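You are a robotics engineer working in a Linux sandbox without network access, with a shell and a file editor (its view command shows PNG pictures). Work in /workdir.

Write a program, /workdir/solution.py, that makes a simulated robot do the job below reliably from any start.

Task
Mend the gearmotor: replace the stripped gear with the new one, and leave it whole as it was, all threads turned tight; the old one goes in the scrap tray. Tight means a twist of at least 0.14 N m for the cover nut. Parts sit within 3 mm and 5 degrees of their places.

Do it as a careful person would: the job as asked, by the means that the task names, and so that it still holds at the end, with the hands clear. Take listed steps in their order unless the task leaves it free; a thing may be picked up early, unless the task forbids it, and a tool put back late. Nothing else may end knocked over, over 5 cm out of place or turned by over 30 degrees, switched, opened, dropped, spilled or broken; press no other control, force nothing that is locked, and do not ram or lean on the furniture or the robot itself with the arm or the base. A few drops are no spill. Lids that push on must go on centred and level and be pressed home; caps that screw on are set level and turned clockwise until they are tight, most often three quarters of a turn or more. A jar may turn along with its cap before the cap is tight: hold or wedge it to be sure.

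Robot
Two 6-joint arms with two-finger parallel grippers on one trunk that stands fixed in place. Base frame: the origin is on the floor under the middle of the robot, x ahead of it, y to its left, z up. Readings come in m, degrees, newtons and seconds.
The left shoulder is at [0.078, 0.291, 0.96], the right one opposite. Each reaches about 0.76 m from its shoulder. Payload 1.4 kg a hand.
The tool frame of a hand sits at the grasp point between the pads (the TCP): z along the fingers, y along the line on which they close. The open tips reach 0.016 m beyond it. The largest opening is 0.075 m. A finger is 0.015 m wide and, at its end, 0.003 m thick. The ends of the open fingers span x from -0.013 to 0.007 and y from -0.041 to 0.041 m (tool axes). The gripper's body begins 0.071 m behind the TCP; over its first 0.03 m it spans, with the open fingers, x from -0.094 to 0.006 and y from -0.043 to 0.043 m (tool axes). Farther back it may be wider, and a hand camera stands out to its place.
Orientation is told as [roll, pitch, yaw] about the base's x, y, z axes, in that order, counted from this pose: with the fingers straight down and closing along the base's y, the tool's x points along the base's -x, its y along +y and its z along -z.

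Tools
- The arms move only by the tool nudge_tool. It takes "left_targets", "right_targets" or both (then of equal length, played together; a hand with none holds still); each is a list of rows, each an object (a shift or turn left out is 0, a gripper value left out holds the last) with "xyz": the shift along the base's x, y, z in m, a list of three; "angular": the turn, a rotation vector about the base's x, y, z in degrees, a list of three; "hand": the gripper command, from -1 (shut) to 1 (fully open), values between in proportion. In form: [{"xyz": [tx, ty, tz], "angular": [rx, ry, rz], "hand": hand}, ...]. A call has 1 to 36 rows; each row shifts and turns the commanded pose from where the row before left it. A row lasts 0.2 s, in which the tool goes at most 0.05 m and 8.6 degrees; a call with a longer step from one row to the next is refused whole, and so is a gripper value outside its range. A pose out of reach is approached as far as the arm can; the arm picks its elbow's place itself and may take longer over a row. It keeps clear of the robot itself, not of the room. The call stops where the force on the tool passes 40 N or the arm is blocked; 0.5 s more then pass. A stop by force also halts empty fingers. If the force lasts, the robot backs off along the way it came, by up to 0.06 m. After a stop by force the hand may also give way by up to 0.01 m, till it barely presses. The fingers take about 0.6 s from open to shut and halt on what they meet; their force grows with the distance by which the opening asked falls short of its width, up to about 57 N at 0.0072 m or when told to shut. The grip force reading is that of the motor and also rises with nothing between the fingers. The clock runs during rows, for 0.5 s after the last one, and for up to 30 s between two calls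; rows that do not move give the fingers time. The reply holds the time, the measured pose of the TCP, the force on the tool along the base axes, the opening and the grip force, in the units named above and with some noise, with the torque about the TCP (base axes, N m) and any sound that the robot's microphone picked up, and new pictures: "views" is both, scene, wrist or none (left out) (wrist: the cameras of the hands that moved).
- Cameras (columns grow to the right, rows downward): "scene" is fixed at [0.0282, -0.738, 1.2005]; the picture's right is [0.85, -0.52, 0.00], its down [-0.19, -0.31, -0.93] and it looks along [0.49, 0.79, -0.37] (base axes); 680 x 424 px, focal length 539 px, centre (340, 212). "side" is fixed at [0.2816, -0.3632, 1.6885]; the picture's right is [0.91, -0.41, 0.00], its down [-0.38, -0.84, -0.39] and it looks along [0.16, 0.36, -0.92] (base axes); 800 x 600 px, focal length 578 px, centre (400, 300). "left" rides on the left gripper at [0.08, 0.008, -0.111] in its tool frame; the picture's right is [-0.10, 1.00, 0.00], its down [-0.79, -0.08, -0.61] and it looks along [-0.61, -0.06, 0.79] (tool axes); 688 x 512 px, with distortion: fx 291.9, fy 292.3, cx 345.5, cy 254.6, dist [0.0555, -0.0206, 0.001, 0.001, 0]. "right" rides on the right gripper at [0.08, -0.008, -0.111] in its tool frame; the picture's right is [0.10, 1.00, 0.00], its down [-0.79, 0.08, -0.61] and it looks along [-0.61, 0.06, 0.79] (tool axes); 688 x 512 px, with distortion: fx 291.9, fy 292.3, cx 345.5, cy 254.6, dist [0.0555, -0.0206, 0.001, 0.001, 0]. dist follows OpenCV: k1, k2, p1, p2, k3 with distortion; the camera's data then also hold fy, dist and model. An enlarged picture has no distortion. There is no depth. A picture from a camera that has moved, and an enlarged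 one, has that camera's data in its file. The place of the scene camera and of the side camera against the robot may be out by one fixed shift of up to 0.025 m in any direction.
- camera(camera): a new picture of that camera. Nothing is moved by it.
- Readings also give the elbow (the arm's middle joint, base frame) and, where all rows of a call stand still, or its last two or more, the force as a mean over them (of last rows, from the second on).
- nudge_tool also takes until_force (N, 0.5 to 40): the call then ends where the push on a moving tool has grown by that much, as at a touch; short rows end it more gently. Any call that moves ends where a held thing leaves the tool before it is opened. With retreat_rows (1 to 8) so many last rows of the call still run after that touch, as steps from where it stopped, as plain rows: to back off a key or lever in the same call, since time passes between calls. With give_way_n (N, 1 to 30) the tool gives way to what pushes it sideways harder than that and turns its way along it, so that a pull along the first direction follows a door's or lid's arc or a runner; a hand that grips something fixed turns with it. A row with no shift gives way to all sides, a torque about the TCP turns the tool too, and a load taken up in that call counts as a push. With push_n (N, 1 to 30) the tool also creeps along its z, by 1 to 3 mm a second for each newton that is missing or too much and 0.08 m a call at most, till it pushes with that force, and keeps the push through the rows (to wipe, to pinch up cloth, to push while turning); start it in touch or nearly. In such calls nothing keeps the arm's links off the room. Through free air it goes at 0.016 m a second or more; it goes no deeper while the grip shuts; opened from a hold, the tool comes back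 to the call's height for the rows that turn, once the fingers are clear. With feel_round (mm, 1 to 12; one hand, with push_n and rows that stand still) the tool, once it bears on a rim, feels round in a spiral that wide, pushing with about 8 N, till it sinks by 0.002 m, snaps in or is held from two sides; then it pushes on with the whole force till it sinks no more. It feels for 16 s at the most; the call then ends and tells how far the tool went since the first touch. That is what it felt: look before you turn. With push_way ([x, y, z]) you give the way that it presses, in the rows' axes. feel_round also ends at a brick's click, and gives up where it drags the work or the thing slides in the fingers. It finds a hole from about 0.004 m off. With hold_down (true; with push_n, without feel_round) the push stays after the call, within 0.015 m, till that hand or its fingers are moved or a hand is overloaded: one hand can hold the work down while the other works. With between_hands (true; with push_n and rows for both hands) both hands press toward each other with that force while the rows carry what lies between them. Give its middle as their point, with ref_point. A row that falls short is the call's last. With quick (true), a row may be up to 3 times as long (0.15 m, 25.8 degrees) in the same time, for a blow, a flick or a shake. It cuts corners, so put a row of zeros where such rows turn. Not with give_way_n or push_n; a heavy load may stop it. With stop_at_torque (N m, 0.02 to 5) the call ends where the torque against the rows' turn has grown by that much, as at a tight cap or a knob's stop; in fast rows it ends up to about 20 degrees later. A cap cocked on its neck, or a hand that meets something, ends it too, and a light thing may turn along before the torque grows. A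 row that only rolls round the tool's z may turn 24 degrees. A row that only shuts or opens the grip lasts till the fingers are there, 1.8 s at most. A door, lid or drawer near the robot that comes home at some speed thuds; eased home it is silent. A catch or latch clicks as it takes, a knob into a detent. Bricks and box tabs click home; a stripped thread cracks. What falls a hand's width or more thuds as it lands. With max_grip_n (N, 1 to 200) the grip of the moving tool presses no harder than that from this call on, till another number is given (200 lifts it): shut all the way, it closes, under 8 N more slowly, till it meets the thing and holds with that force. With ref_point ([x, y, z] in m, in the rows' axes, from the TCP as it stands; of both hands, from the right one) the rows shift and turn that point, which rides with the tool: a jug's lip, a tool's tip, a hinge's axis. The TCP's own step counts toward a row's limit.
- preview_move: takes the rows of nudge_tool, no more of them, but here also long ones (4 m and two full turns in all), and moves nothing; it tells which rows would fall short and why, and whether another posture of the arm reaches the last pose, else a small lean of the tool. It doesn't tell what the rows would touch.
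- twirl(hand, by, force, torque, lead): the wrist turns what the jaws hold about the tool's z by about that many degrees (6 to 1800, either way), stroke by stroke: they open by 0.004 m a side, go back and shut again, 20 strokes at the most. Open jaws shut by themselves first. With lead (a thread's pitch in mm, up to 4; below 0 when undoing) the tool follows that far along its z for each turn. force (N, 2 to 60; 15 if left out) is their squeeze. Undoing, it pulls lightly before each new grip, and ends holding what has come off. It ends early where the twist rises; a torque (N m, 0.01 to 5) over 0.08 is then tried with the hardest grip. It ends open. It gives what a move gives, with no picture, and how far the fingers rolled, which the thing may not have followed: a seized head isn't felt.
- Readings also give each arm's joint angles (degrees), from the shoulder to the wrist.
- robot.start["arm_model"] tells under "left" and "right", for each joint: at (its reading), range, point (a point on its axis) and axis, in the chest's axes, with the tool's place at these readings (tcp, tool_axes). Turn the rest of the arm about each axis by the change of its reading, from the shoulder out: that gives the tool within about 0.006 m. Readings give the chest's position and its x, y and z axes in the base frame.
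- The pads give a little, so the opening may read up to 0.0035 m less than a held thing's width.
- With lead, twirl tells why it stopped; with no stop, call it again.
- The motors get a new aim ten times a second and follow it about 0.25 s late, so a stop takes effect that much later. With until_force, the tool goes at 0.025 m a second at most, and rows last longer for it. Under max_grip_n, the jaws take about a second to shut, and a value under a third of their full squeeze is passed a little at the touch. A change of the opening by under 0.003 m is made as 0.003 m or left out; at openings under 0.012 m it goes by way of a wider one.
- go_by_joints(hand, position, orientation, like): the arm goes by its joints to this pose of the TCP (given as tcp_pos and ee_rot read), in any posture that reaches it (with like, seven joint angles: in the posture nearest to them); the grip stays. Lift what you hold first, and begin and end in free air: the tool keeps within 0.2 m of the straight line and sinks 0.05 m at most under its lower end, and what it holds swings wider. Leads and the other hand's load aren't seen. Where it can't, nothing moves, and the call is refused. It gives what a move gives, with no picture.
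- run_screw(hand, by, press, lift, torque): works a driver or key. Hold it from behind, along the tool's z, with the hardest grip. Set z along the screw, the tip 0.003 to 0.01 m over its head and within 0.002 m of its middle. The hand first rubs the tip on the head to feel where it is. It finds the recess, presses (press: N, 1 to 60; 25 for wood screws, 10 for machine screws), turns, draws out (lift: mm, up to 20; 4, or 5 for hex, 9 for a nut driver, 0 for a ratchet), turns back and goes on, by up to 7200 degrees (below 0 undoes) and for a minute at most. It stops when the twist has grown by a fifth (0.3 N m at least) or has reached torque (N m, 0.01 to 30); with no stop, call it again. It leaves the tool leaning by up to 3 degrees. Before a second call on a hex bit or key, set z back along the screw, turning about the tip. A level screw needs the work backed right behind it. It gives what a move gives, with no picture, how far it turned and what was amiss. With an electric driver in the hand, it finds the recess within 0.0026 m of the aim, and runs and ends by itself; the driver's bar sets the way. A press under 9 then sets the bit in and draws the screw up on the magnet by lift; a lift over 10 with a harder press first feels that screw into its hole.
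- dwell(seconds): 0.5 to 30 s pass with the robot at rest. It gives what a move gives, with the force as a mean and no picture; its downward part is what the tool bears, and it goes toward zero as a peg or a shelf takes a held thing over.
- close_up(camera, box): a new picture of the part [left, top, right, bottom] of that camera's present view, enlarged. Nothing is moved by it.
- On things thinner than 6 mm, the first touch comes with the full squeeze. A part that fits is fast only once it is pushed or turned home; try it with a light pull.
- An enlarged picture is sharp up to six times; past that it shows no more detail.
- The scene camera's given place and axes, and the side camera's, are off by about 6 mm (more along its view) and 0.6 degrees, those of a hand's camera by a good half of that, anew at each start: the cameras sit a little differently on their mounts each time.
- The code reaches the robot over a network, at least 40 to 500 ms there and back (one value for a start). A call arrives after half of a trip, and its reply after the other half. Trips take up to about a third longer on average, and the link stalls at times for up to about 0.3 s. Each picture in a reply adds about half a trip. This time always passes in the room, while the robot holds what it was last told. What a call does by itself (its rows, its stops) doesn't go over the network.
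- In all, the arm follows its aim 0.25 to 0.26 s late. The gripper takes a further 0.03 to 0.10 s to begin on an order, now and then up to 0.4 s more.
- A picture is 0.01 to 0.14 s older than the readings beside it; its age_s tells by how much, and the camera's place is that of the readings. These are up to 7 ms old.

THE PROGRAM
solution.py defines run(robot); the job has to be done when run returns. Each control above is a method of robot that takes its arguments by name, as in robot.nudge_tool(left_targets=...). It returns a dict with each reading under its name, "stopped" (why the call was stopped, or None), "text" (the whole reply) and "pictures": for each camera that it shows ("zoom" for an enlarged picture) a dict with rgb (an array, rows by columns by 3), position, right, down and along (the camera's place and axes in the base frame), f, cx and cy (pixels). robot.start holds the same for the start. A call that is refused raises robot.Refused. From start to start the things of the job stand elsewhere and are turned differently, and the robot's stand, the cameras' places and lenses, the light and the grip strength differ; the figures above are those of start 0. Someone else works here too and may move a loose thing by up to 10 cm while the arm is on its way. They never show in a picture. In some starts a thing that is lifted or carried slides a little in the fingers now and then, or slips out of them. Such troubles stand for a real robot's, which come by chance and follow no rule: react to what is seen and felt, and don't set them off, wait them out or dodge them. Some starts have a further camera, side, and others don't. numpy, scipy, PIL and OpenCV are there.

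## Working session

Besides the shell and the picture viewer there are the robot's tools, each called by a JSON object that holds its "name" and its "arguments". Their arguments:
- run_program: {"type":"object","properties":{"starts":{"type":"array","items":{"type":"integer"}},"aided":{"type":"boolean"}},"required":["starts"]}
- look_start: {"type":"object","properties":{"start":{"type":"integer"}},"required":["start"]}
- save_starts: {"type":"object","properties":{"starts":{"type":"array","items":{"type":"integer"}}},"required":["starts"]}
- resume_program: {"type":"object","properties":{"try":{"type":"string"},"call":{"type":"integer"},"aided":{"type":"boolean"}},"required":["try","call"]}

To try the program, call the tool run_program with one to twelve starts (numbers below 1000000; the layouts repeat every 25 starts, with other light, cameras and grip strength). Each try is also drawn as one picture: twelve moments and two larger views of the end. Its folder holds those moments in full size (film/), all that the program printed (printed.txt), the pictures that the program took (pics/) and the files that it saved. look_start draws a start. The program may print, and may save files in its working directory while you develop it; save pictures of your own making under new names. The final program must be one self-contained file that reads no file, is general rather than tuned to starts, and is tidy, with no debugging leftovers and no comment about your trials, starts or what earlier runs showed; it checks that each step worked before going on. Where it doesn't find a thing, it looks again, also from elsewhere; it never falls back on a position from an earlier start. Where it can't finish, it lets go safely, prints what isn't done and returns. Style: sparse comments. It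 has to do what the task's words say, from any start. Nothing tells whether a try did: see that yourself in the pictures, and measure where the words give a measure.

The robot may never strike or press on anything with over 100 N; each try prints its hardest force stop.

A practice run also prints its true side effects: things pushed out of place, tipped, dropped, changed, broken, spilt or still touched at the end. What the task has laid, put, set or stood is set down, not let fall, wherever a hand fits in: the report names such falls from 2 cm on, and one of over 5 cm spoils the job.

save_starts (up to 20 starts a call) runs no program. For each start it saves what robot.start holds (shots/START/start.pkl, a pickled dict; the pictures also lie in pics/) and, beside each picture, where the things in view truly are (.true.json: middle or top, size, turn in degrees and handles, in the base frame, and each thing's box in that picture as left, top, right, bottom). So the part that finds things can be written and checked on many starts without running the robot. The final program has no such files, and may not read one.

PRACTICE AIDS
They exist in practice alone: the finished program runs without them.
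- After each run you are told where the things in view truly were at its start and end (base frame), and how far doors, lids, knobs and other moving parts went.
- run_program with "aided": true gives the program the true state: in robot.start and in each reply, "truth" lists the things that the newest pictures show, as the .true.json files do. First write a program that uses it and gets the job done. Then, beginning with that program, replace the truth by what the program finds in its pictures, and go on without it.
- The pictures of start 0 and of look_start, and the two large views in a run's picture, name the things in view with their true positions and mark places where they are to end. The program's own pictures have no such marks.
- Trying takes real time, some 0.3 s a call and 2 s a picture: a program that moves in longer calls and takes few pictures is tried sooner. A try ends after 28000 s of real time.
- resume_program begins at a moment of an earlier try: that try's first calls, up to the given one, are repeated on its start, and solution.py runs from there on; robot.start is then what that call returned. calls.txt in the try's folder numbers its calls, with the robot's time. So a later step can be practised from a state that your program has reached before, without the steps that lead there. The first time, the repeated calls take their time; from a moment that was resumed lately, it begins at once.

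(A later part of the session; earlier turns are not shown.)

View /workdir/runs/061_start378/film.png

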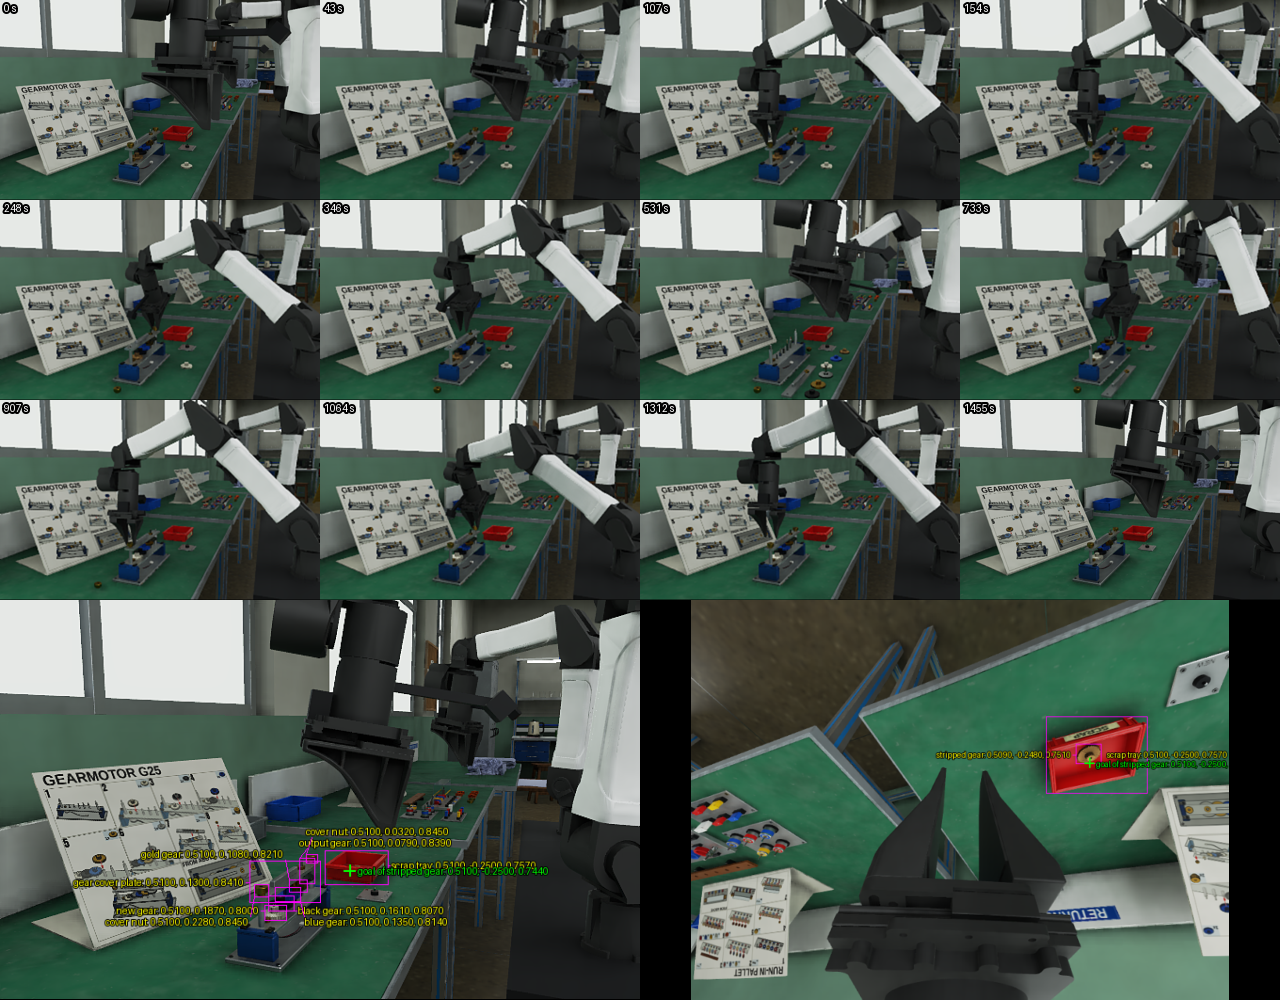

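```bash
cd /workdir; cat dev/scene.py; cat dev/parts.py
```

```text
from arm import *
# ---------------------------------------------------------------- the scene


def blobs(mask, least):
    _, _, stats, centres = cv2.connectedComponentsWithStats(mask.astype(np.uint8))
    return centres[1:][stats[1:, cv2.CC_STAT_AREA] >= least]


def filled(shape, points):
    """A mask of the points' convex hull."""
    return cv2.fillConvexPoly(np.zeros(shape, np.uint8), cv2.convexHull(np.rint(points).astype(np.int32)), 1)


def motor_guesses(view, eye):
    """Poses of the closed motor in the camera, from its two nuts and the bush between them."""
    tint = looks(cv2.blur(view.image, (3, 3)))
    rays = view.rays(blobs((tint[..., 1] < -0.17) & (np.abs(tint[..., 0] - 0.07) < 0.16), 15)[:30])
    triples = np.array(list(itertools.permutations(range(len(rays)), 3)), int).reshape(-1, 3)
    guesses = {}
    for tilt in range(-12, 13, 2):
        tilted = eye @ pose(R=rot(X * tilt))
        a, b, c = (on_level(tilted, rays, BENCH + height)[k] for k, height in zip(triples.T, (108, 105, 108)))
        scale = 2 * POST / norm(c - a, axis=1)
        miss = norm((a + (c - a) * (POST + SHAFT) / (2 * POST) - b)[:, :2], axis=1)
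        cost = ((scale - 1) / 0.08) ** 2 + (miss / 5) ** 2 + (tilt / 6) ** 2
        for k in np.flatnonzero(cost < 14):
            top = eye[:3, 3] + scale[k] * ((a[k] + c[k]) / 2 - eye[:3, 3])
            guesses.setdefault(k, []).append((cost[k], inv(tilted) @ pose(top - 108 * Z, rot(Z * yaw_of(c[k] - a[k])))))
    return [T for _, T in sorted((min(tilts, key=rank) for tilts in guesses.values()), key=rank)[:8]]


class Scene:
    """The motor, the parts and a map of the bench."""

    CELL = 4.0

    def __init__(self):
        self.motor, self.frame = None, frame_solids()
        self.frame_points = np.vstack([solid.rim() for solid in self.frame])
        self.nuts, self.cover, self.tray = [nut('first nut', -POST), nut('second nut', POST)], cover(), tray()
        self.old, self.new = gear('stripped gear', BROWN, 0, 19.0), gear('new gear', WHITE, 0, 19.25)
        self.gears = [gear('black gear', BLACK, 1, 19.9), gear('blue gear', BLUE, 2, 20.7),
                      gear('gold gear', BRASS, 3, 21.5, 14.0), gear('output gear', STEEL, 4, 22.3)]
        self.new.seated = False
        self.parts = [*self.nuts, self.cover, self.old, self.new, *self.gears, self.tray]
        x, y = np.meshgrid(np.arange(40, 900, self.CELL), np.arange(-800, 800, self.CELL), indexing='ij')
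        self.cells = np.dstack([x, y, np.full(x.shape, BENCH)])
        self.mat, self.low = np.zeros(x.shape, bool), np.zeros(x.shape, bool)
        self.terrain = np.zeros((0, 3))

    @property
    def back(self):
        return self.motor[:3, 1] * np.sign(self.motor[:3, 1] @ self.motor[:3, 3])

    def where(self, part):
        return shifted(self.motor @ part.home, Z * part.rise) if part.seated else part.T

    def bodies(self, motor, eye, but=None):
        """The parts in a camera's frame, given the motor's pose in it."""
        seated = [(p.solids, motor @ shifted(p.home, Z * p.rise)) for p in self.parts if p.seated and p is not but]
        loose = [p for p in self.parts if not p.seated and p.T is not None and p is not but]
        return seated + [(p.solids, inv(eye) @ p.T) for p in loose]

    def fit_motor(self, arm, views, prior, spread):
        hand, eye = arm.in_view(views[0]), arm.eye(views[0])
        T, info, _, met = track(views, self.frame, prior, spread, lambda T: hand + self.bodies(T, eye))
        return T, info, met

    def anchor(self, arm, views):
        """Find the motor in an arm's views without knowing where it is."""
        spread = np.diag([5.0] * 3 + [4.0, 3.0, 2.0]) ** 2
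        spread = pose_spread(spread, 100 * Z)
        fits = [(*self.fit_motor(arm, [view], guess, spread), view)
                for view in views for guess in motor_guesses(view, arm.eye(view))]
        fits = [fit for fit in fits if fit[2] > 0.6]
        if not fits:
            return False
        T, info, _, view = max(fits, key=lambda fit: fit[2])
        if self.motor is None:
            eye = arm.eye(view)
            seen = eye @ T
            level = swing(seen[:3, 2], Z)
            centre = eye[:3, 3] + level @ (seen[:3, 3] - eye[:3, 3])
            self.motor = pose([*centre[:2], BENCH], level @ seen[:3, :3])
        arm.forget(view)
        arm.learn(view, self.motor, T, info)
        return True

    def fix(self, arm, views):
        """Correct the arm's errors by the motor, where enough of it shows."""
        view = views[0]
        arm.forget(view)
        prior = inv(arm.eye(view)) @ self.motor
        if view.inside(view.project(apply(prior, self.frame_points))).mean() < 0.2:
            return
        before = arm.truth(view.q)  # dev
        fits = []
        for wider in (1, 9):
            spread = wider * arm.spread(view, self.motor)
            T, info, met = self.fit_motor(arm, views, prior, spread)
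            jump = untwist(inv(prior) @ T)
            fits.append((met * (jump @ np.linalg.solve(spread, jump) < 100), wider, T, info - np.linalg.inv(spread)))
            if fits[-1][0] > 0.55:
                break
        met, wider, T, info = max(fits, key=lambda fit: fit[0] - 0.015 * fit[1])
        if met > 0.45:
            arm.doubt = arm.doubt * np.sqrt(wider)
            arm.learn(view, self.motor, T, info + 1e-4 * np.eye(6))
        good = met > 0.45  # dev
        print('   fix', arm.side, good, 'wide' * (wider > 1), round(met, 2), 'maha', round(jump @ np.linalg.solve(spread, jump), 1), 'dtool', arm.truth(view.q)[:3, 3] - before[:3, 3], turn_of(arm.truth(view.q)[:3, :3] @ before[:3, :3].T), view.q.round())  # dev
        LOG.append(dict(side=arm.side, q=view.q, T=T, info=info, met=met, camera=arm.camera, motor=self.motor, held=arm.held and arm.held.name, force=arm.force))  # dev

    # The loose parts

    def around(self, arm, view, part=None):
        """All known bodies but one in a view's frame."""
        eye = arm.eye(view)
        motor = inv(eye) @ self.motor
        return arm.in_view(view, part) + [(self.frame, motor), ([STAND], inv(eye))] + self.bodies(motor, eye, part)

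    def sight(self, arm, views, part, guess, spread):
        """Fit a part to views near a guess. Returns how well its edges bear it out (0..1), and its pose."""
        eye, others = arm.eye(views[0]), self.around(arm, views[0], part)
        spread = np.diag(np.array(spread, float) * [1, 1, 1, 1, 1, 1 if part.radius > 50 else 0.001]) ** 2
        T, _, met, _ = track(views, part.solids, inv(eye) @ guess, spread, lambda T: others)
        # The part's size in the picture tells its distance only to about a hundredth.
        ray = eye[:3, :3] @ T[:3, 3]
        doubt = ((0.02 if part.radius > 50 else 0.012) * ray[2]) ** 2
        T = shifted(eye @ T, ray / ray[2] * (guess - eye @ T)[2, 3] * doubt / (doubt + spread[2, 2]))
        print('   sight', part.name, 'met', round(met, 2), 'd', untwist(inv(guess) @ T))  # dev
        return met, T

    def tinted(self, arm, view, part, T):
        """Whether the view has the part's colour where the part would show."""
        T = inv(arm.eye(view)) @ T
        outline = view.project(apply(T, part.points))
        pixels = np.linspace(np.maximum(outline.min(0), 0), np.minimum(outline.max(0), view.size - 1), 40).T
        pixels = np.dstack(np.meshgrid(*pixels)).reshape(-1, 2)
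        depth, stuff = cast([(part.solids, T)], np.zeros(3), view.rays(pixels))
        shows = (stuff == part.stuff) & (depth < cast(self.around(arm, view, part), np.zeros(3), view.rays(pixels))[0])
        print('   colour', round(view.sample(pixels[None], view.likeness(part.stuff))[0, shows].sum() / max(shows.sum(), 30), 2))  # dev
        return view.sample(pixels[None], view.likeness(part.stuff))[0, shows].sum() > 0.4 * max(shows.sum(), 30)

    def recognise(self, arm, views, part, guess, spread, unsure):
        """Like sight, but if unsure, try the other ways in which the part might lie."""
        def credit(fit, bias):
            """Nothing sinks into the bench. An overturned nut also has an upright one's edges, so it wins a tie."""
            sunk = max(0.0, BENCH - 1 - apply(fit[1], part.points)[:, 2].min())
            return fit[0] - 0.03 * sunk + (0.06 if part in self.nuts and fit[1][2, 2] < -0.9 else bias), *fit

        mark, T = fit = self.sight(arm, views, part, guess, spread)
        if unsure and (part.dropped or 0.2 < mark < 0.8):
            level = max(BENCH, apply(guess, part.points)[:, 2].min())
            lyings = part.lyings(np.r_[apply(T if mark > 0.2 else guess, part.core)[:2], level])
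            others = [credit(self.sight(arm, views, part, lying, (3, 3, 3, 9, 9, 0)), -0.06) for lying in lyings]
            _, mark, T = max([credit(fit, 0.0), *others], key=rank)
        return mark, T

    def hidden(self, part, T, eye):
        """The share of a part that the motor's frame or the robot's stand hides from a camera."""
        sights = apply(T, part.points[::5]) - eye[:3, 3]
        depth, _ = cast([(self.frame, self.motor), ([STAND], np.eye(4))], eye[:3, 3], unit(sights))
        return np.mean(depth < norm(sights, axis=1) - 3)

    def on_pin(self, arm, views, part):
        """How well the views bear out a part on its pin or stud, and how high it stands over its seat."""
        home, others = inv(arm.eye(views[0])) @ self.motor @ part.home, self.around(arm, views[0], part)
        spread = np.diag([0.5, 0.5, 2.0, 0.5, 0.5, 0.5]) ** 2
        fits = [track(views, part.solids, home @ pose(Z * rise), spread, lambda T: others)
                for rise in np.arange(0, part.entry, 6)]
        fits = [(met, (inv(home) @ T)[2, 3]) for T, _, met, _ in fits]
        mark, rise = max(fits, key=lambda fit: fit[0] - 0.02 * abs(fit[1]))
        return mark, max(0.0, rise)

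    def patches(self, arm, view, part, level=0.0):
        """Poses on a level where a view shows a patch of the part's colour and size, each with a mark up to 1."""
        pixels = np.dstack(np.meshgrid(np.arange(1.5, view.size[0], 4), np.arange(1.5, view.size[1], 4)))
        depth, stuff = cast(self.around(arm, view, part), np.zeros(3), view.rays(pixels.reshape(-1, 2)))
        akin = next(kin for kin in ([STEEL, WHITE], [BRASS, BROWN], [part.stuff]) if part.stuff in kin)
        depth = np.where(np.isin(stuff, akin), 1.0, np.minimum(depth, 5000)).astype(np.float32)
        depth = cv2.erode(depth.reshape(pixels.shape[:2]), np.ones((2, 2)))
        seen = apply(inv(arm.eye(view)), self.cells + Z * (level + part.middle))
        pixel = view.project(seen)
        shows = view.inside(pixel) & (view.sample(pixel / 4 - 0.4, depth) > norm(seen, axis=-1) - 15)
        shows &= seen[..., 2] > 0.5 * norm(seen, axis=-1)
        like = view.sample(pixel, view.likeness(part.stuff)) * shows
        local, behind = np.abs(apply(inv(self.motor), self.cells)), (self.cells - self.motor[:3, 3]) @ self.back
        allowed = (local[..., 0] < 135) & (local[..., 1] < (35 if level else 60))
        charted = self.gaps(self.mat | self.low) < min(part.radius, 50) + 16
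        allowed |= (level == 0) & charted & (norm(local, axis=-1) < 560) & (behind < 200)
        found, size = [], int(part.radius / self.CELL) + 5
        for turn in range(0, 360 if part is self.cover else 180, 10) if part.radius > 50 else (0,):
            corners = (rot(Z * turn) @ part.points.T).T[:, 1::-1] / self.CELL + size
            foot = filled((2 * size + 1,) * 2, corners).astype(np.float32)
            ring = cv2.dilate(foot, np.ones((9, 9))) - cv2.dilate(foot, np.ones((3, 3)))
            inner, outer = ([cv2.filter2D(a.astype(np.float32), -1, k / k.sum()) for a in (like, shows)]
                            for k in (foot, ring))
            mark = allowed * (inner[0] / (0.75 * inner[1] + 0.25) - outer[0] / (outer[1] + 0.1))
            peaks = np.argwhere((mark > 0.25) & (mark == cv2.dilate(mark, np.ones((size, size)))))
            found += [(mark[i, j], pose(self.cells[i, j] + Z * level, rot(Z * turn))) for i, j in peaks]
        return sorted(found, key=lambda patch: -patch[0])

    # The bench

    def chart(self, view, eye):
        """Mark the cells of the bench that show bare in a view."""
        seen = apply(inv(eye), self.cells)
        pixel = view.project(seen)
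        kernel = np.ones((3, 3))
        bare = cv2.erode(cv2.morphologyEx(view.mat().astype(np.uint8), cv2.MORPH_CLOSE, kernel), kernel)
        shows = view.inside(pixel) & (seen[..., 2] > 0.5 * norm(seen, axis=-1))
        self.mat |= shows & (view.sample(pixel, bare.astype(np.float32)) > 0.5)

    def still_bare(self, arm, view, cells):
        """Whether nothing has come to lie on these cells; what has is taken off the chart."""
        seen = apply(inv(arm.eye(view)), self.cells[cells])
        pixel = view.project(seen)
        shows, bodies = view.inside(pixel, 4), self.around(arm, view)
        for aside in itertools.product((-10, 0, 10), repeat=2):  # well clear of the load's edges and holes
            shows &= cast(bodies, np.zeros(3), view.rays(pixel + aside))[0] > norm(seen, axis=1)
        covered = shows & (view.sample(pixel[None], view.mat().astype(np.float32))[0] < 0.5)
        print('   bare', shows.mean().round(2), covered.sum(), 'of', len(covered))  # dev
        if covered.sum() < max(8, 0.08 * shows.sum()):
            return True
        self.mat[cells] &= ~covered
        return False

    def footprint(self, part, T, margin=0.0):
        cells = (apply(T, part.points)[:, 1::-1] - self.cells[0, 0, 1::-1]) / self.CELL
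        return self.gaps(filled(self.mat.shape, cells) > 0) <= margin

    def gaps(self, free):
        return self.CELL * cv2.distanceTransform((~free).astype(np.uint8), cv2.DIST_L2, 5)

    def raise_terrain(self):
        """What isn't bare bench or a known thing counts as a heap that gets higher toward its middle."""
        local = apply(inv(self.motor), self.cells)
        behind = (self.cells - self.motor[:3, 3]) @ self.back
        known = (np.abs(local[..., 0]) < 136) & (np.abs(behind) < 50) | self.low
        hull = filled(self.mat.shape, cv2.findNonZero(self.mat.astype(np.uint8)))
        free = self.mat | known | (cv2.erode(hull, np.ones((5, 5))) == 0) & (behind < 0)
        gap = self.gaps(free)
        count, label = cv2.connectedComponents((~free).astype(np.uint8))
        deep = np.array([gap[label == k].max(initial=0) for k in range(count)])[label] > 45
        height = np.where(deep, np.minimum(1.5 * gap + 5, 280), np.minimum(gap + 2, 22))
        keep = ~free & (gap < 200) & ((gap < 40) | (np.indices(gap.shape) % 2 == 0).all(0))
        self.terrain = np.vstack([(self.cells + height[..., None] * Z)[keep], STAND_POINTS])

    def obstacles(self, near, but=()):
        things = [apply(self.where(p), p.points) for p in self.parts if p not in but and self.where(p) is not None]
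        points = np.vstack([self.terrain, apply(self.motor, self.frame_points), *things])
        return points[norm(points[:, :2] - near[:2], axis=1) < 200]


LOG = []  # dev
from kin import *
# ---------------------------------------------------------------- the things
# The motor's frame lies on the bench under its middle: u toward the output gear, v across, z up.

BENCH = 740.0
POST, DECK, POST_TOP, STUD_TOP, COVER_TOP, SHAFT_TOP = 98.0, 51.0, 93.0, 106.7, 99.0, 117.0
THREAD, THREAD_START = 0.8, 4.8
PINS = [(-57.3, 53.0, 68.0), (-31.4, 60.0, 75.0), (-4.9, 67.0, 82.0), (22.5, 74.0, 89.0), (51.3, 81.0, 90.0)]
SHAFT = PINS[4][0]


def frame_solids():
    solids = [block((-130, 130), (-45, 45), (0, 8), STEEL, 1), block((-108, 108), (-26, 26), (46, 51), STEEL, 1),
              Round(-80.4, 0, 5, 51, 58.5, HIDDEN, False)]
    for s in (-1, 1):
        solids += [block((100 * s, 120 * s), (-30, 30), (6, 46), BLUE, 2),
                   block((108 * s, 120 * s), (-30, 30), (46, 51), BLUE, 1.2),
                   Round(POST * s, 0, 5, 51, POST_TOP, STEEL), Round(POST * s, 0, 2.5, POST_TOP, STUD_TOP - 1.5, STEEL)]
        for t in (-1, 1):
            solids += [block((103 * s, 120 * s), (15 * t, 25 * t), (51, 55), BLACK, 1),
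                       Round(114 * s, 20 * t, 2.9, 55.9, 56, STEEL), Round(123 * s, 38 * t, 3.4, 8.8, 9, STEEL)]
    for u, seat, top in PINS:
        solids += [Round(u, 0, 4.1, 51, seat, STEEL), Round(u, 0, 2, seat, top - 0.7, STEEL)]
    return solids


class Part:
    """A loose part. The fingertips hold it at a height above its foot, where its neck is so wide.
    Its entry is the height above its seat at which it meets its pin. A round part that was dropped
    may lie at one of its resting tilts, and is then held across its girth."""

    def __init__(self, name, stuff, solids, home, height, neck, radius, entry=0.0, girth=0.0, rests=()):
        self.name, self.stuff, self.solids, self.home = name, stuff, solids, home
        self.height, self.neck, self.radius, self.entry = height, neck, radius, entry
        self.girth, self.rests = girth, rests
        self.points, self.core = np.vstack([solid.rim() for solid in solids]), solids[0].centre
        self.bore = SHAFT * X if name == 'cover' else np.zeros(3)
        self.middle = min(self.core[2] + 2, 17.0)
        self.seated, self.T, self.last, self.berth = home is not None, None, None, None
        self.rise, self.decoys, self.former = 0.0, [], None
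        self.square, self.dropped, self.fallen = True, False, False

    @property
    def width(self):
        return self.girth if self.fallen else self.neck

    @property
    def at_home(self):
        return self.seated and self.rise < 0.28 * self.entry

    def lose(self, last, dropped=False):
        """It has to be looked for, beginning at its last pose."""
        self.last, self.T, self.seated, self.dropped = last, None, False, self.dropped or dropped

    def canted(self, by):
        """How it comes to lie when fingers that lean sideways by an angle shut on it."""
        return pose(Z * self.height, rot(X * by)) @ pose(-Z * self.height)

    def lyings(self, point):
        """The poses other than upright in which it might lie on a point."""
        for tilt in (17, *self.rests * self.dropped) if self.rests else ():
            for azimuth in range(0, 360, {17: 60, 180: 360}.get(tilt, 30)):
                T = pose(point, rot(rot(Z * azimuth) @ X * tilt)) @ pose(-self.core)
                yield shifted(T, Z * (point[2] - apply(T, self.points)[:, 2].min()))


def gear(name, stuff, pin, radius, pinion=12.0):
    u, seat, top = PINS[pin]
    metal = stuff in (STEEL, BRASS)
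    solids = [Round(0, 0, radius, 0, 4.9, SHADE) if metal else Round(0, 0, radius, 0, 5, stuff)]
    bore = stuff if metal else SHADE
    if metal:  # only their faces have their own colour, the flanks mirror the mat
        solids += [Round(0, 0, radius, 4.9, 5, stuff, False), Round(0, 0, radius - 0.1, -0.05, 0, stuff, False)]
    solids += [Round(0, 0, 2.2, -0.1, 0, bore, samples=24)]
    if u == SHAFT:
        solids += [Round(0, 0, 7.1, 5, 11, stuff), Round(0, 0, 3, 11, 35.3, stuff), Round(0, 0, 2.2, 35.9, 36, stuff)]
        return Part(name, stuff, solids, pose([u, 0, seat]), 20, 6, radius, top - seat, 2 * radius - 2, (122,))
    solids += [Round(0, 0, pinion / 2 + 1, 5, 14.9, stuff, False), Round(0, 0, 2.2, 14.9, 15, bore, samples=24)]
    return Part(name, stuff, solids, pose([u, 0, seat]), 6, pinion, radius, top - seat, 2 * radius - 2, (142, 180))


def cover():
    rib = block((-60, 30.1), (-4.1, 4.1), (4, 16), STEEL, 1.2)
    rib.sharp = True
    solids = [block((-108, 108), (-14, 14), (0, 6), STEEL), rib, Round(SHAFT, 0, 8, 6, 11, BRASS),
              Round(SHAFT, 0, 3.5, 10.95, 11.05, SHADE), *(Round(u, 0, 3, 5.95, 6.05, MAT) for u in (-POST, POST))]
    return Part('cover', STEEL, solids, pose([0, 0, POST_TOP]), 7.5, 8, 109, SHAFT_TOP - POST_TOP)


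def nut(name, u):
    solids = [Round(0, 0, *sizes, BRASS) for sizes in ((10, 4.4, 12.8), (6, 0, 4.4), (2.5, 12.9, 13), (3.4, -0.1, 0))]
    return Part(name, BRASS, solids, pose([u, 0, COVER_TOP]), 4.5, 20, 10, STUD_TOP - COVER_TOP, 20, (48, 90, 180))


def tray():
    walls = [block((-65, 65), (44 * s, 50 * s), (0, 35), RED) for s in (-1, 1)]
    walls += [block((59 * s, 65 * s), (-50, 50), (0, 35), RED) for s in (-1, 1)]
    return Part('scrap tray', RED, walls + [block((-65, 65), (-50, 50), (0, 4), RED, tracked=False)], None, 0, 0, 82)


def finger_solids(width, calibrating=False):
    """The gripper in the tool frame, as the hand camera sees it."""
    tip = [(4.5, 0.1, 16), (-5.8, 0.1, 16), (4.5, 1.9, 16), (-5.8, 1.9, 16), (6, 0.1, 14.5), (6, 2.4, 14.5),
           (6, -0.2, -8), (6, 6.4, -8), (-22.1, -0.2, -8), (-22.1, 4, -8)]
    root = [(7, -0.7, -3), (7, 7, -3), (-20, -0.7, -3), (-20, 7, -3),
            (7, 0, -55), (7, 38, -48), (-92, 0, -55), (-92, 38, -48)]
    solids = [block((-96, 10), (-48, 48), (-150, -53), HIDDEN, tracked=False)]
    stuff = BLACK if calibrating else HIDDEN
    for s in (-1, 1):
        solids += [Hull((np.array(tip) + Y * width / 2) * [1, s, 1], stuff, tracked=calibrating),
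                   Hull((np.array(root) + Y * width / 2) * [1, s, 1], HIDDEN, tracked=False)]
    return solids


def hand_clearance(T, opening, points):
    """The least distance of points from the hand at a pose."""
    p = apply(inv(T), points)
    p = p[(norm(p - [-10, 0, -60], axis=1) < 190)]
    if not len(p):
        return 60.0
    beside = np.c_[p[:, 0], np.abs(p[:, 1]) - opening / 2, p[:, 2]]
    return min(60.0, *(s.distance(beside).min() for s in FINGER), *(s.distance(p).min() for s in HAND))


FINGER = finger_solids(0.0)[-2:]
HAND = [block((-96, 10), (-48, 48), (-240, -53), HIDDEN), block((55, 110), (-30, 30), (-150, -95), HIDDEN)]
HAND_POINTS = np.vstack([solid.points for solid in FINGER + HAND])
STAND = block((-100, 172), (-444, 444), (803, 865), HIDDEN, tracked=False)  # the plate that carries the arms
STAND_POINTS = STAND.rim()
```

```bash
cd /workdir; ls runs/061_start378 runs/061_start378/pics | head -30; ls runs/061_start378/pics | wc -l; grep -n "" runs/061_start378/calls.txt | sed -n 1,5p
```

```text
runs/061_start378:
calls.txt
film
film.png
pics
printed.txt
solution.py

runs/061_start378/pics:
000_left.json
000_left.png
000_right.json
000_right.png
000_scene.json
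000_scene.png
000_side.json
000_side.png
008_left.json
008_left.png
009_zoom.json
009_zoom.png
013_left.json
013_left.png
014_zoom.json
014_zoom.png
017_left.json
017_left.png
018_zoom.json
018_zoom.png
022_left.json
392
1:1 1.1 s nudge_tool
2:2 3.4 s nudge_tool
3:3 4.5 s nudge_tool
4:4 7.5 s nudge_tool
5:5 10.6 s nudge_tool
```

```bash
cd /workdir; ls runs/061_start378/pics | grep png | tr '\n' ' '; echo; awk '$2>780 && $2<1100' runs/061_start378/calls.txt | grep -v nudge | tr '\n' ';'; cat dev/mont.py
```

```text
000_left.png 000_right.png 000_scene.png 000_side.png 008_left.png 009_zoom.png 013_left.png 014_zoom.png 017_left.png 018_zoom.png 022_left.png 023_zoom.png 026_left.png 027_zoom.png 031_right.png 032_zoom.png 035_right.png 036_zoom.png 040_right.png 041_zoom.png 044_right.png 045_zoom.png 049_right.png 050_zoom.png 054_left.png 058_left.png 062_left.png 065_left.png 069_left.png 109_left.png 118_left.png 121_left.png 124_left.png 181_left.png 188_left.png 189_zoom.png 193_left.png 194_zoom.png 203_left.png 211_left.png 212_zoom.png 215_left.png 216_zoom.png 225_left.png 232_left.png 233_zoom.png 237_left.png 238_zoom.png 246_left.png 254_left.png 255_zoom.png 258_left.png 259_zoom.png 266_left.png 274_left.png 275_zoom.png 278_left.png 279_zoom.png 287_left.png 294_left.png 295_zoom.png 298_left.png 299_zoom.png 307_left.png 316_right.png 317_zoom.png 320_right.png 321_zoom.png 329_right.png 336_right.png 337_zoom.png 341_left.png 342_zoom.png 345_left.png 346_zoom.png 353_left.png 354_zoom.png 361_left.png 362_zoom.png 365_left.png 366_zoom.png 369_left.png 370_zoom.png 376_left.png 377_zoom.png 385_left.png 386_zoom.png 389_left.png 390_zoom.png 393_left.png 394_zoom.png 404_left.png 405_zoom.png 411_left.png 412_zoom.png 415_left.png 416_zoom.png 419_left.png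 420_zoom.png 426_left.png 427_zoom.png 434_left.png 435_zoom.png 438_left.png 439_zoom.png 442_left.png 443_zoom.png 449_left.png 450_zoom.png 456_left.png 457_zoom.png 461_left.png 462_zoom.png 465_left.png 466_zoom.png 472_left.png 475_left.png 476_zoom.png 484_left.png 485_zoom.png 488_left.png 489_zoom.png 493_left.png 494_zoom.png 499_left.png 500_zoom.png 501_zoom.png 504_left.png 505_zoom.png 508_left.png 509_zoom.png 515_left.png 524_left.png 525_zoom.png 528_left.png 529_zoom.png 536_left.png 539_left.png 542_left.png 545_left.png 546_zoom.png 592_left.png 593_zoom.png 596_left.png 597_zoom.png 602_left.png 605_left.png 608_left.png 609_zoom.png 612_left.png 617_right.png 620_right.png 621_zoom.png 622_zoom.png 623_zoom.png 627_left.png 628_zoom.png 631_left.png 632_zoom.png 638_left.png 641_left.png 644_left.png 647_left.png 648_zoom.png 711_left.png 712_zoom.png 715_left.png 718_left.png 721_left.png 738_left.png 739_zoom.png 742_left.png 745_left.png 748_left.png 768_left.png 769_zoom.png 772_left.png 775_left.png 779_left.png 795_left.png 796_zoom.png 799_left.png 802_left.png 805_left.png 823_left.png 824_zoom.png 827_left.png 832_left.png 835_left.png 852_left.png 853_zoom.png 856_left.png 859_left.png 862_left.png 881_left.png 882_zoom.png 
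450 783.5 s camera;451 784.0 s close_up;452 784.5 s close_up;455 790.9 s camera;456 791.1 s close_up;459 795.3 s camera;460 795.5 s close_up;466 806.7 s camera;474 820.5 s camera;475 820.8 s close_up;478 825.0 s camera;479 825.3 s close_up;486 836.8 s camera;489 840.3 s camera;492 845.1 s camera;495 849.5 s camera;496 849.8 s close_up;539 971.6 s camera;540 971.8 s close_up;543 976.8 s camera;544 977.0 s close_up;549 985.8 s camera;552 989.4 s camera;555 993.1 s camera;556 993.5 s close_up;559 997.5 s camera;563 1010.4 s camera;566 1014.7 s camera;567 1015.2 s close_up;568 1015.7 s close_up;569 1015.9 s close_up;573 1027.3 s camera;574 1027.6 s close_up;577 1031.8 s camera;578 1032.0 s close_up;584 1043.0 s camera;587 1046.4 s camera;590 1051.0 s camera;593 1055.2 s camera;594 1055.4 s close_up;import cv2,sys,numpy as np
def mont(ims,out,cols=3,size=(688,512),gamma=1.0,labels=None):
    o=[]
    for i,im in enumerate(ims):
        lab=None
        if isinstance(im,str): lab=im.split('/')[-1][:-4]; im=cv2.imread(im)
        if labels: lab=labels[i]
        im=cv2.resize(im,size,interpolation=cv2.INTER_AREA)
        if gamma!=1: im=(255*(im/255.)**gamma).astype(np.uint8)
        if lab: cv2.putText(im,str(lab),(4,16),0,0.5,(0,255,255),1,cv2.LINE_AA)
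        o.append(im)
    while len(o)%cols: o.append(np.zeros_like(o[0]))
    cv2.imwrite(out,np.vstack([np.hstack(o[i:i+cols]) for i in range(0,len(o),cols)]))
if __name__=='__main__':
    out,cols,w,h,g=sys.argv[1],int(sys.argv[2]),int(sys.argv[3]),int(sys.argv[4]),float(sys.argv[5])
    mont(sys.argv[6:],out,cols,(w,h),g)
```

```bash
cd /workdir/runs/061_start378/pics; python /workdir/dev/mont.py /tmp/m.png 4 400 298 0.8 109_left.png 181_left.png 188_left.png 472_left.png 493_left.png 494_zoom.png 499_left.png 500_zoom.png 501_zoom.png 504_left.png 524_left.png 602_left.png 608_left.png 612_left.png 620_right.png 627_left.png
```

```text
(no output)
```

View /tmp/m.png

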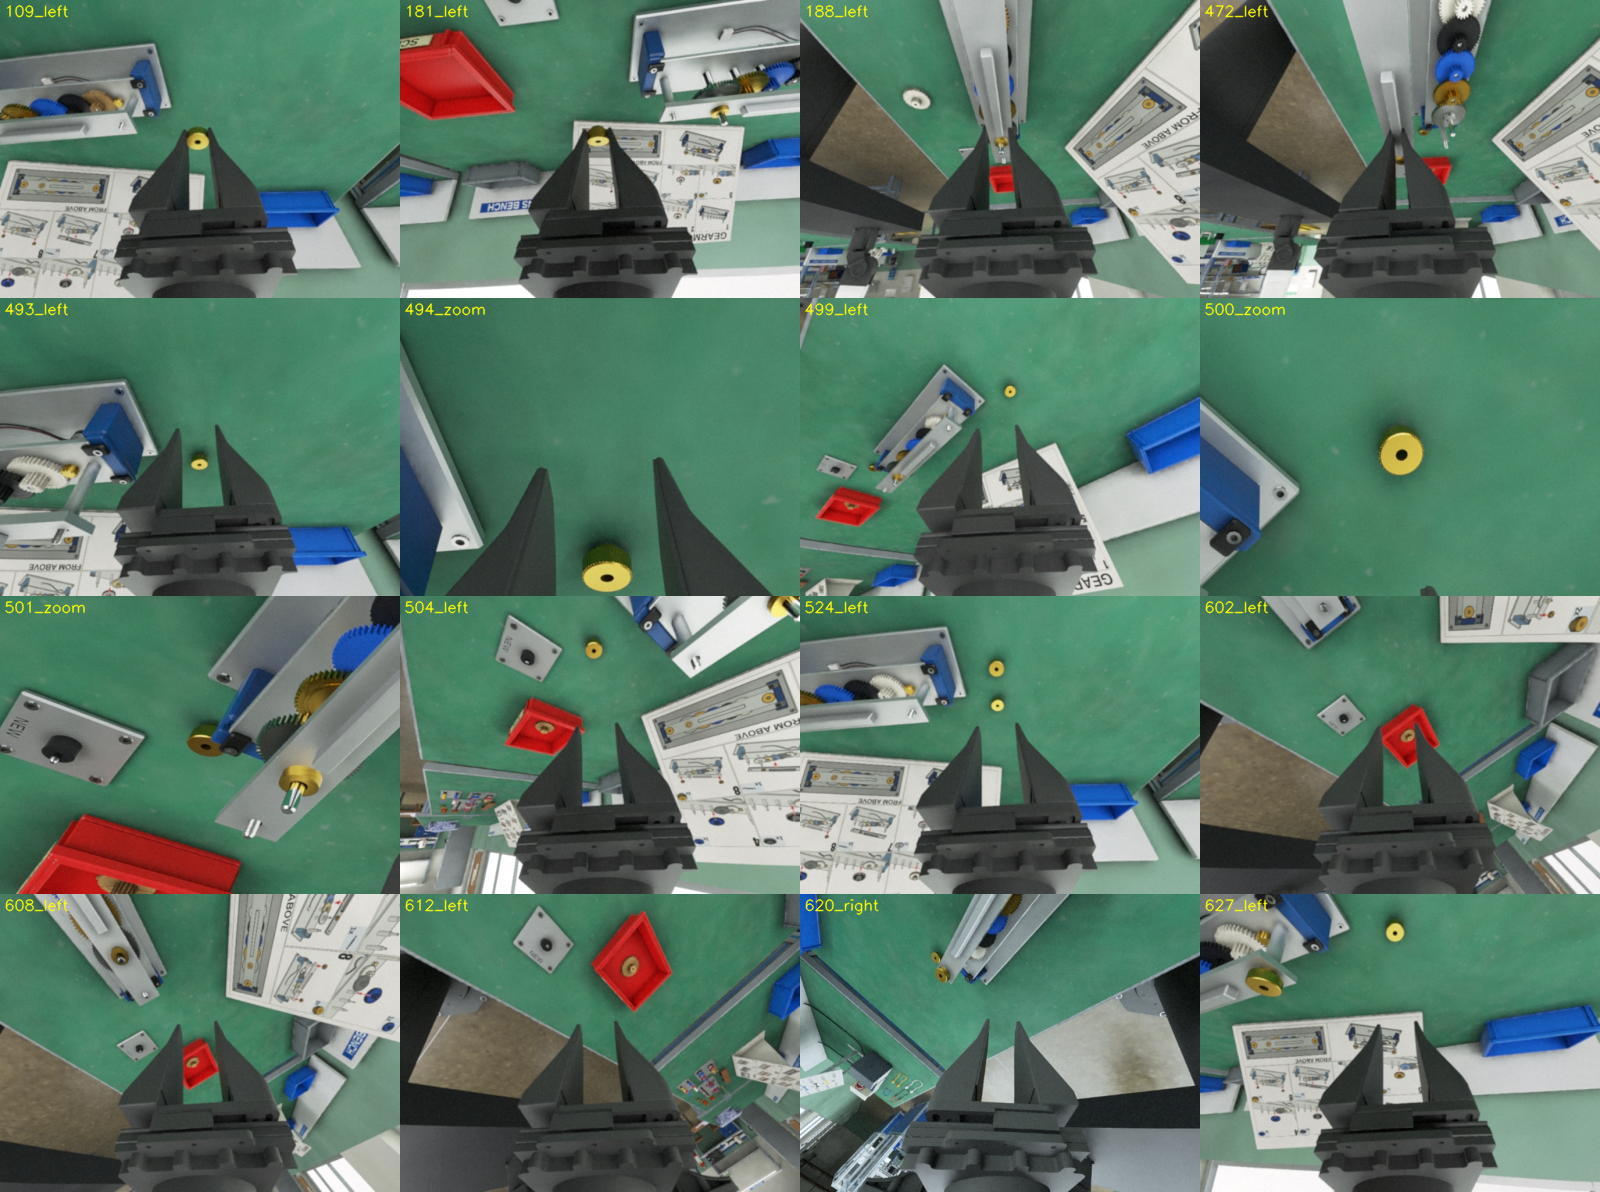

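```bash
cd /workdir; cat dev/use.sh; for k in 31 32 34 35 36; do echo "#### exp$k"; cat dev/exp$k.py; done; grep -l "turn over" runs/*/printed.txt | while read f; do echo $f; grep -h "turn over\|^== " $f | grep -B1 "turn over" | cut -c1-150; done | tail -70
```

```text
#!/bin/bash
d=/workdir/dev/snap/$(date +%d%H%M%S); mkdir -p $d; cd /workdir/dev
cp geo.py kin.py parts.py arm.py scene.py hands.py job.py full.py keep.py exp31.py exp33.py exp36.py $1.py $d/ 2>/dev/null
cat > /workdir/solution.py <<EOF
import sys
sys.path.insert(0,'$d')
from $1 import run
EOF
#### exp31
import full
from full import *
import re
class Check(Job):
    def spy(self,*a,**k): return 0.0,None
    def find(self,part): pass
    def shot(self,*a): pass
def begin(robot):
    s=int(re.search(r'start(\d+)',os.getcwd()).group(1))
    start=dict(robot.start)
    if 'arm_model' not in start: start['arm_model']=pickle.load(open(f'/workdir/shots/{s%25}/start.pkl','rb'))['arm_model']
    start['pictures']={k:robot.camera(camera=k)['pictures'][k] for k in('left','right')}
    robot=Counted(robot); robot.start=start
    h=Check(robot); sc=h.scene; sc.old.seated=False; sc.new.seated=True
    h.survey(); return h
def true_nut(h,arm,nut):
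    r=h.robot.camera(camera=arm.side); t=r.get('truth') or []
    t=t['things'] if isinstance(t,dict) else t
    at=(h.scene.motor@nut.home)[:2,3]/1000
    n=[x for x in t if x['name']=='cover nut' and norm(np.array(x['centre'][:2])-at)<0.07]
    return n[0]['yaw'] if n else None
def turn(h,nut,sign,total,limit=9):
    sc=h.scene
    arm,hold=h.best(nut,sc.motor@nut.home)
    low,high=h.circle(arm,nut,hold,25,(1,0))
    hold=hold@pose(-4*hold[2,0]*X)
    a=max(low,(low+high)/2-45) if sign>0 else min(high,(low+high)/2+45)
    arm.place(h.at_nut(nut,hold,a,0))
    def creep(heading):
        arm.follow([h.at_nut(nut,hold,heading-sign*left,0) for left in (2.5,0)],rest=2); return arm.torque[2]
    idle=np.mean([creep(a+sign*k) for k in (5,10,15)])
    out=[f'start {true_nut(h,arm,nut)}']; arm.follow([0.0],rest=0); tw=[]
    for k in range(20,20+total,5):
        try: tw.append(creep(a+sign*k)-idle)
        except Trouble: out.append('slid off'); break
        out.append(f'{tw[-1]:.2f}@{true_nut(h,arm,nut)}')
        if len(tw)>1 and np.mean(tw[-2:])>limit: break
        if sign>0 and 'None' not in out[0]+out[-1] and abs(wrap(float(out[-1].split('@')[1])-float(out[0].split()[1])))>=12: break
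    arm.open(NUT_OPENING); arm.go(shifted(arm.tool,25*Z))
    print('RES',nut.name,'undo' if sign>0 else 'tighten',f'idle {idle:.2f}',*out,'end',true_nut(h,arm,nut),flush=True)
def run(robot):
    try:
        h=begin(robot); a,b=h.scene.nuts
        turn(h,a,-1,70,0.22); turn(h,b,-1,70,0.22); turn(h,a,-1,70,0.22)
        turn(h,b,1,60); turn(h,a,1,60)
        print('DONE')
    except Exception: traceback.print_exc(file=__import__('sys').stdout)
    print('\n'*3+'.'*1500)
#### exp32
from exp31 import *
def run(robot):
    try:
        h=begin(robot); sc=h.scene; a,b=sc.nuts
        for nut in 3*sc.nuts: h.insist(h.fasten,nut)
        print('RES after second pass',a.tight,b.tight)
        for _ in range(10): h.robot.dwell(seconds=30)
        print('RES waited 300 s')
        turn(h,a,-1,70,0.22)
        arm,hold=h.best(b,sc.motor@b.home)
        low,high=h.circle(arm,b,hold,25,(1,0)); arm.place(h.at_nut(b,hold,low,0))
        for _ in range(2):
            h.regrip(arm,b,hold,low); arm.follow(h.arc(arm,b,hold,high,b.rise,THREAD),quick=True,rest=0); b.rise+=THREAD*(high-low)/360
        arm.open(NUT_OPENING); arm.go(shifted(arm.tool,25*Z)); b.tight=False
        print('RES second undone')
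        turn(h,a,-1,70,0.22)
        h.insist(h.fasten,b)
        print('RES second done again')
        turn(h,a,-1,70,0.22)
        turn(h,b,-1,110,0.9)
        print('DONE')
    except Exception: traceback.print_exc(file=__import__('sys').stdout)
    print('\n'*3+'.'*1500)
#### exp34
from exp31 import *
class Logged(Job):
    def shot(self,*a): pass
    def nip(self,arm,nut,hold,low,high):
        def creep(heading):
            arm.follow([self.at_nut(nut,hold,heading+left,nut.rise) for left in (2.5,0)],rest=2); return arm.torque[2]
        for k in range(2):
            arm.open(NUT_OPENING); arm.follow(self.arc(arm,nut,hold,high,nut.rise),quick=True,rest=0)
            idle=np.mean([creep(high-step) for step in (5,10,15)]); out=[f'start {true_nut(self,arm,nut)}']
            arm.follow([0.0],rest=0)
            for heading in np.arange(high-20,max(low,high-105)-1,-5):
                t=creep(heading)-idle; s=arm.reply.get('sound'); out.append(f'{t:.2f}@{true_nut(self,arm,nut):.0f}/{arm.width:.1f}'+(f'!{s}' if s else ''))
            print('RES',nut.name,'pitch',round(angle_between(hold[2,:3],-Z)),f'idle {idle:.2f} dz {-arm.miss(self.at_nut(nut,hold,heading,nut.rise))[2]:.1f} grip',arm.reply[arm.side+'_grasp_force'],*out,flush=True)
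        return [1,1]
    def best(self,part,T):
        mark,arm,hold=self.choose(part,[T])
        if self.steep and part is self.scene.nuts[0]:
            hold=[x for x in self.holds(part) if self.mark(arm,part,T,x,(0,))>0][self.steep]
        return arm,hold
def run(robot):
    s=int(re.search(r'start(\d+)',os.getcwd()).group(1))
    robot=Counted(robot); h=Logged(robot); h.steep=0
    try:
        h.survey(); sc=h.scene
        for b in sc.nuts:
            turn(h,b,1,45)
            arm,hold=h.best(b,sc.motor@b.home)
            low,high=h.circle(arm,b,hold,25,()); arm.place(h.at_nut(b,hold,low,0)); b.rise=0.1
            for _ in range(5):
                h.regrip(arm,b,hold,low); arm.follow(h.arc(arm,b,hold,high,b.rise,THREAD),quick=True,rest=0); b.rise+=THREAD*(high-low)/360
                h.st(arm,f'rise {b.rise:.2f}')
            arm.open(NUT_OPENING); arm.go(shifted(arm.tool,25*Z))
        h.steep=(0,-1,-2)[s%3]
        for b in sc.nuts: h.insist(h.fasten,b)
        h.steep=0
        for b in sc.nuts: turn(h,b,1,60)
        print('DONE')
    except Exception: traceback.print_exc(file=__import__('sys').stdout)
    print('\n'*3+'.'*1500)
#### exp35
from exp31 import *
def run(robot):
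    try:
        h=begin(robot)
        for nut in h.scene.nuts: turn(h,nut,1,45)
        print('DONE')
    except Exception: traceback.print_exc(file=__import__('sys').stdout)
    print('\n'*3+'.'*1200)
#### exp36
from exp31 import *
def true_of(h,arm,name='gear cover plate'):
    for cam in (arm.side,'scene'):
        r=h.robot.camera(camera=cam); t=r.get('truth') or []
        t=t['things'] if isinstance(t,dict) else t
        n=[x for x in t if x['name']==name]
        if n: return n[0]
class Probe(Job):
    def shot(self,*a): pass
    def mount(self,arm):
        part,scene=arm.held,self.scene
        G,entry=self.way(arm,part,scene.motor@part.home,arm.hold)[1],part.entry
        def at(height,aside=0.0,turn=0.0): return shifted(G,Z*height+aside)@pose(part.bore,rot(Z*turn))@pose(-part.bore)@inv(arm.hold)
        def say(tag,truth=False):
            L=inv(G)@arm.load
            t=true_of(self,arm) if truth else None
            print('RES',tag,'bore',apply(L,part.bore)-part.bore,'far',apply(L,-POST*X)+POST*X,'turn',turn_of(L[:3,:3]),'F',arm.force,'T',arm.torque,t and {k:t[k] for k in t if k not in('name','box')},flush=True)
        print('RES motor',scene.motor[:3,3],yaw_of(scene.motor[:3,0]),'hold',untwist(arm.hold))
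        self.travel(arm,at(entry+65),exact=False); scene.fix(arm,[arm.look()]); say('high',True)
        self.travel(arm,at(entry+11)); self.check_hold(arm,False); say('over',True)
        print('RES hold',untwist(arm.hold))
        steps=arm.glide(at(entry-0.5),4.5)
        arm.follow(arm.line(arm.tool,steps[0],50)+steps[1:]+[at(entry-3),at(entry-5),at(entry-7)]); say('pushed',True)
        level=STUD_TOP-POST_TOP-4
        arm.follow(arm.line(arm.tool,at(level),20)+[at(level)]); say('pressed',True)
        arm.look(apply(G,-POST*X+13*Z),6); arm.look()
        for turn in np.r_[0.5:4.1:0.5,3.5:-4.1:-0.5,-3.5:0.1:0.5]:
            arm.follow([at(level,0,turn)]); say(f'turn {turn:.1f}')
            if turn%2==0: arm.look(apply(G,-POST*X+13*Z),6)
        say('end',True)
def run(robot):
    robot=Counted(robot); h=restore(robot,'055_start361/state13.pkl'); h.__class__=Probe
    try: h.refit(h.scene.cover)
    except Exception: traceback.print_exc(file=__import__('sys').stdout)
    print('\n'*3+'.'*1500)
runs/032_start121/printed.txt
== fasten first nut at 213.2
   turn over left tilt 179 heading, pitch [320.  45.] then -35 cost 98 [-171.12  -32.52    0.  ]
   turn over left tilt 85 heading, pitch [77. 15.] then -35 cost 32 [-183.11  -32.18    0.  ]
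   turn over left tilt 46 heading, pitch [75. 15.] then -35 cost 2 [-183.11  -32.18    0.  ]
runs/035_start0/printed.txt
   turn over left tilt 1 heading, pitch [240. -35.] then 45 cost -82 [ -7.3  -82.98   0.  ]
runs/035_start21/printed.txt
   turn over left tilt 1 heading, pitch [235. -35.] then 45 cost -82 [ -4.29 -85.98   0.  ]
   turn over left tilt 1 heading, pitch [237. -35.] then 45 cost -82 [ -4.29 -85.98   0.  ]
runs/055_start365/printed.txt
== refit gold gear at 670.0
   turn over left tilt 179 heading, pitch [268. -35.] then 45 cost 98 [-111.49 -134.74   -0.  ]
   turn over left tilt 141 heading, pitch [-102.  -35.] then 45 cost 60 [-147.48 -135.41   -0.  ]
```

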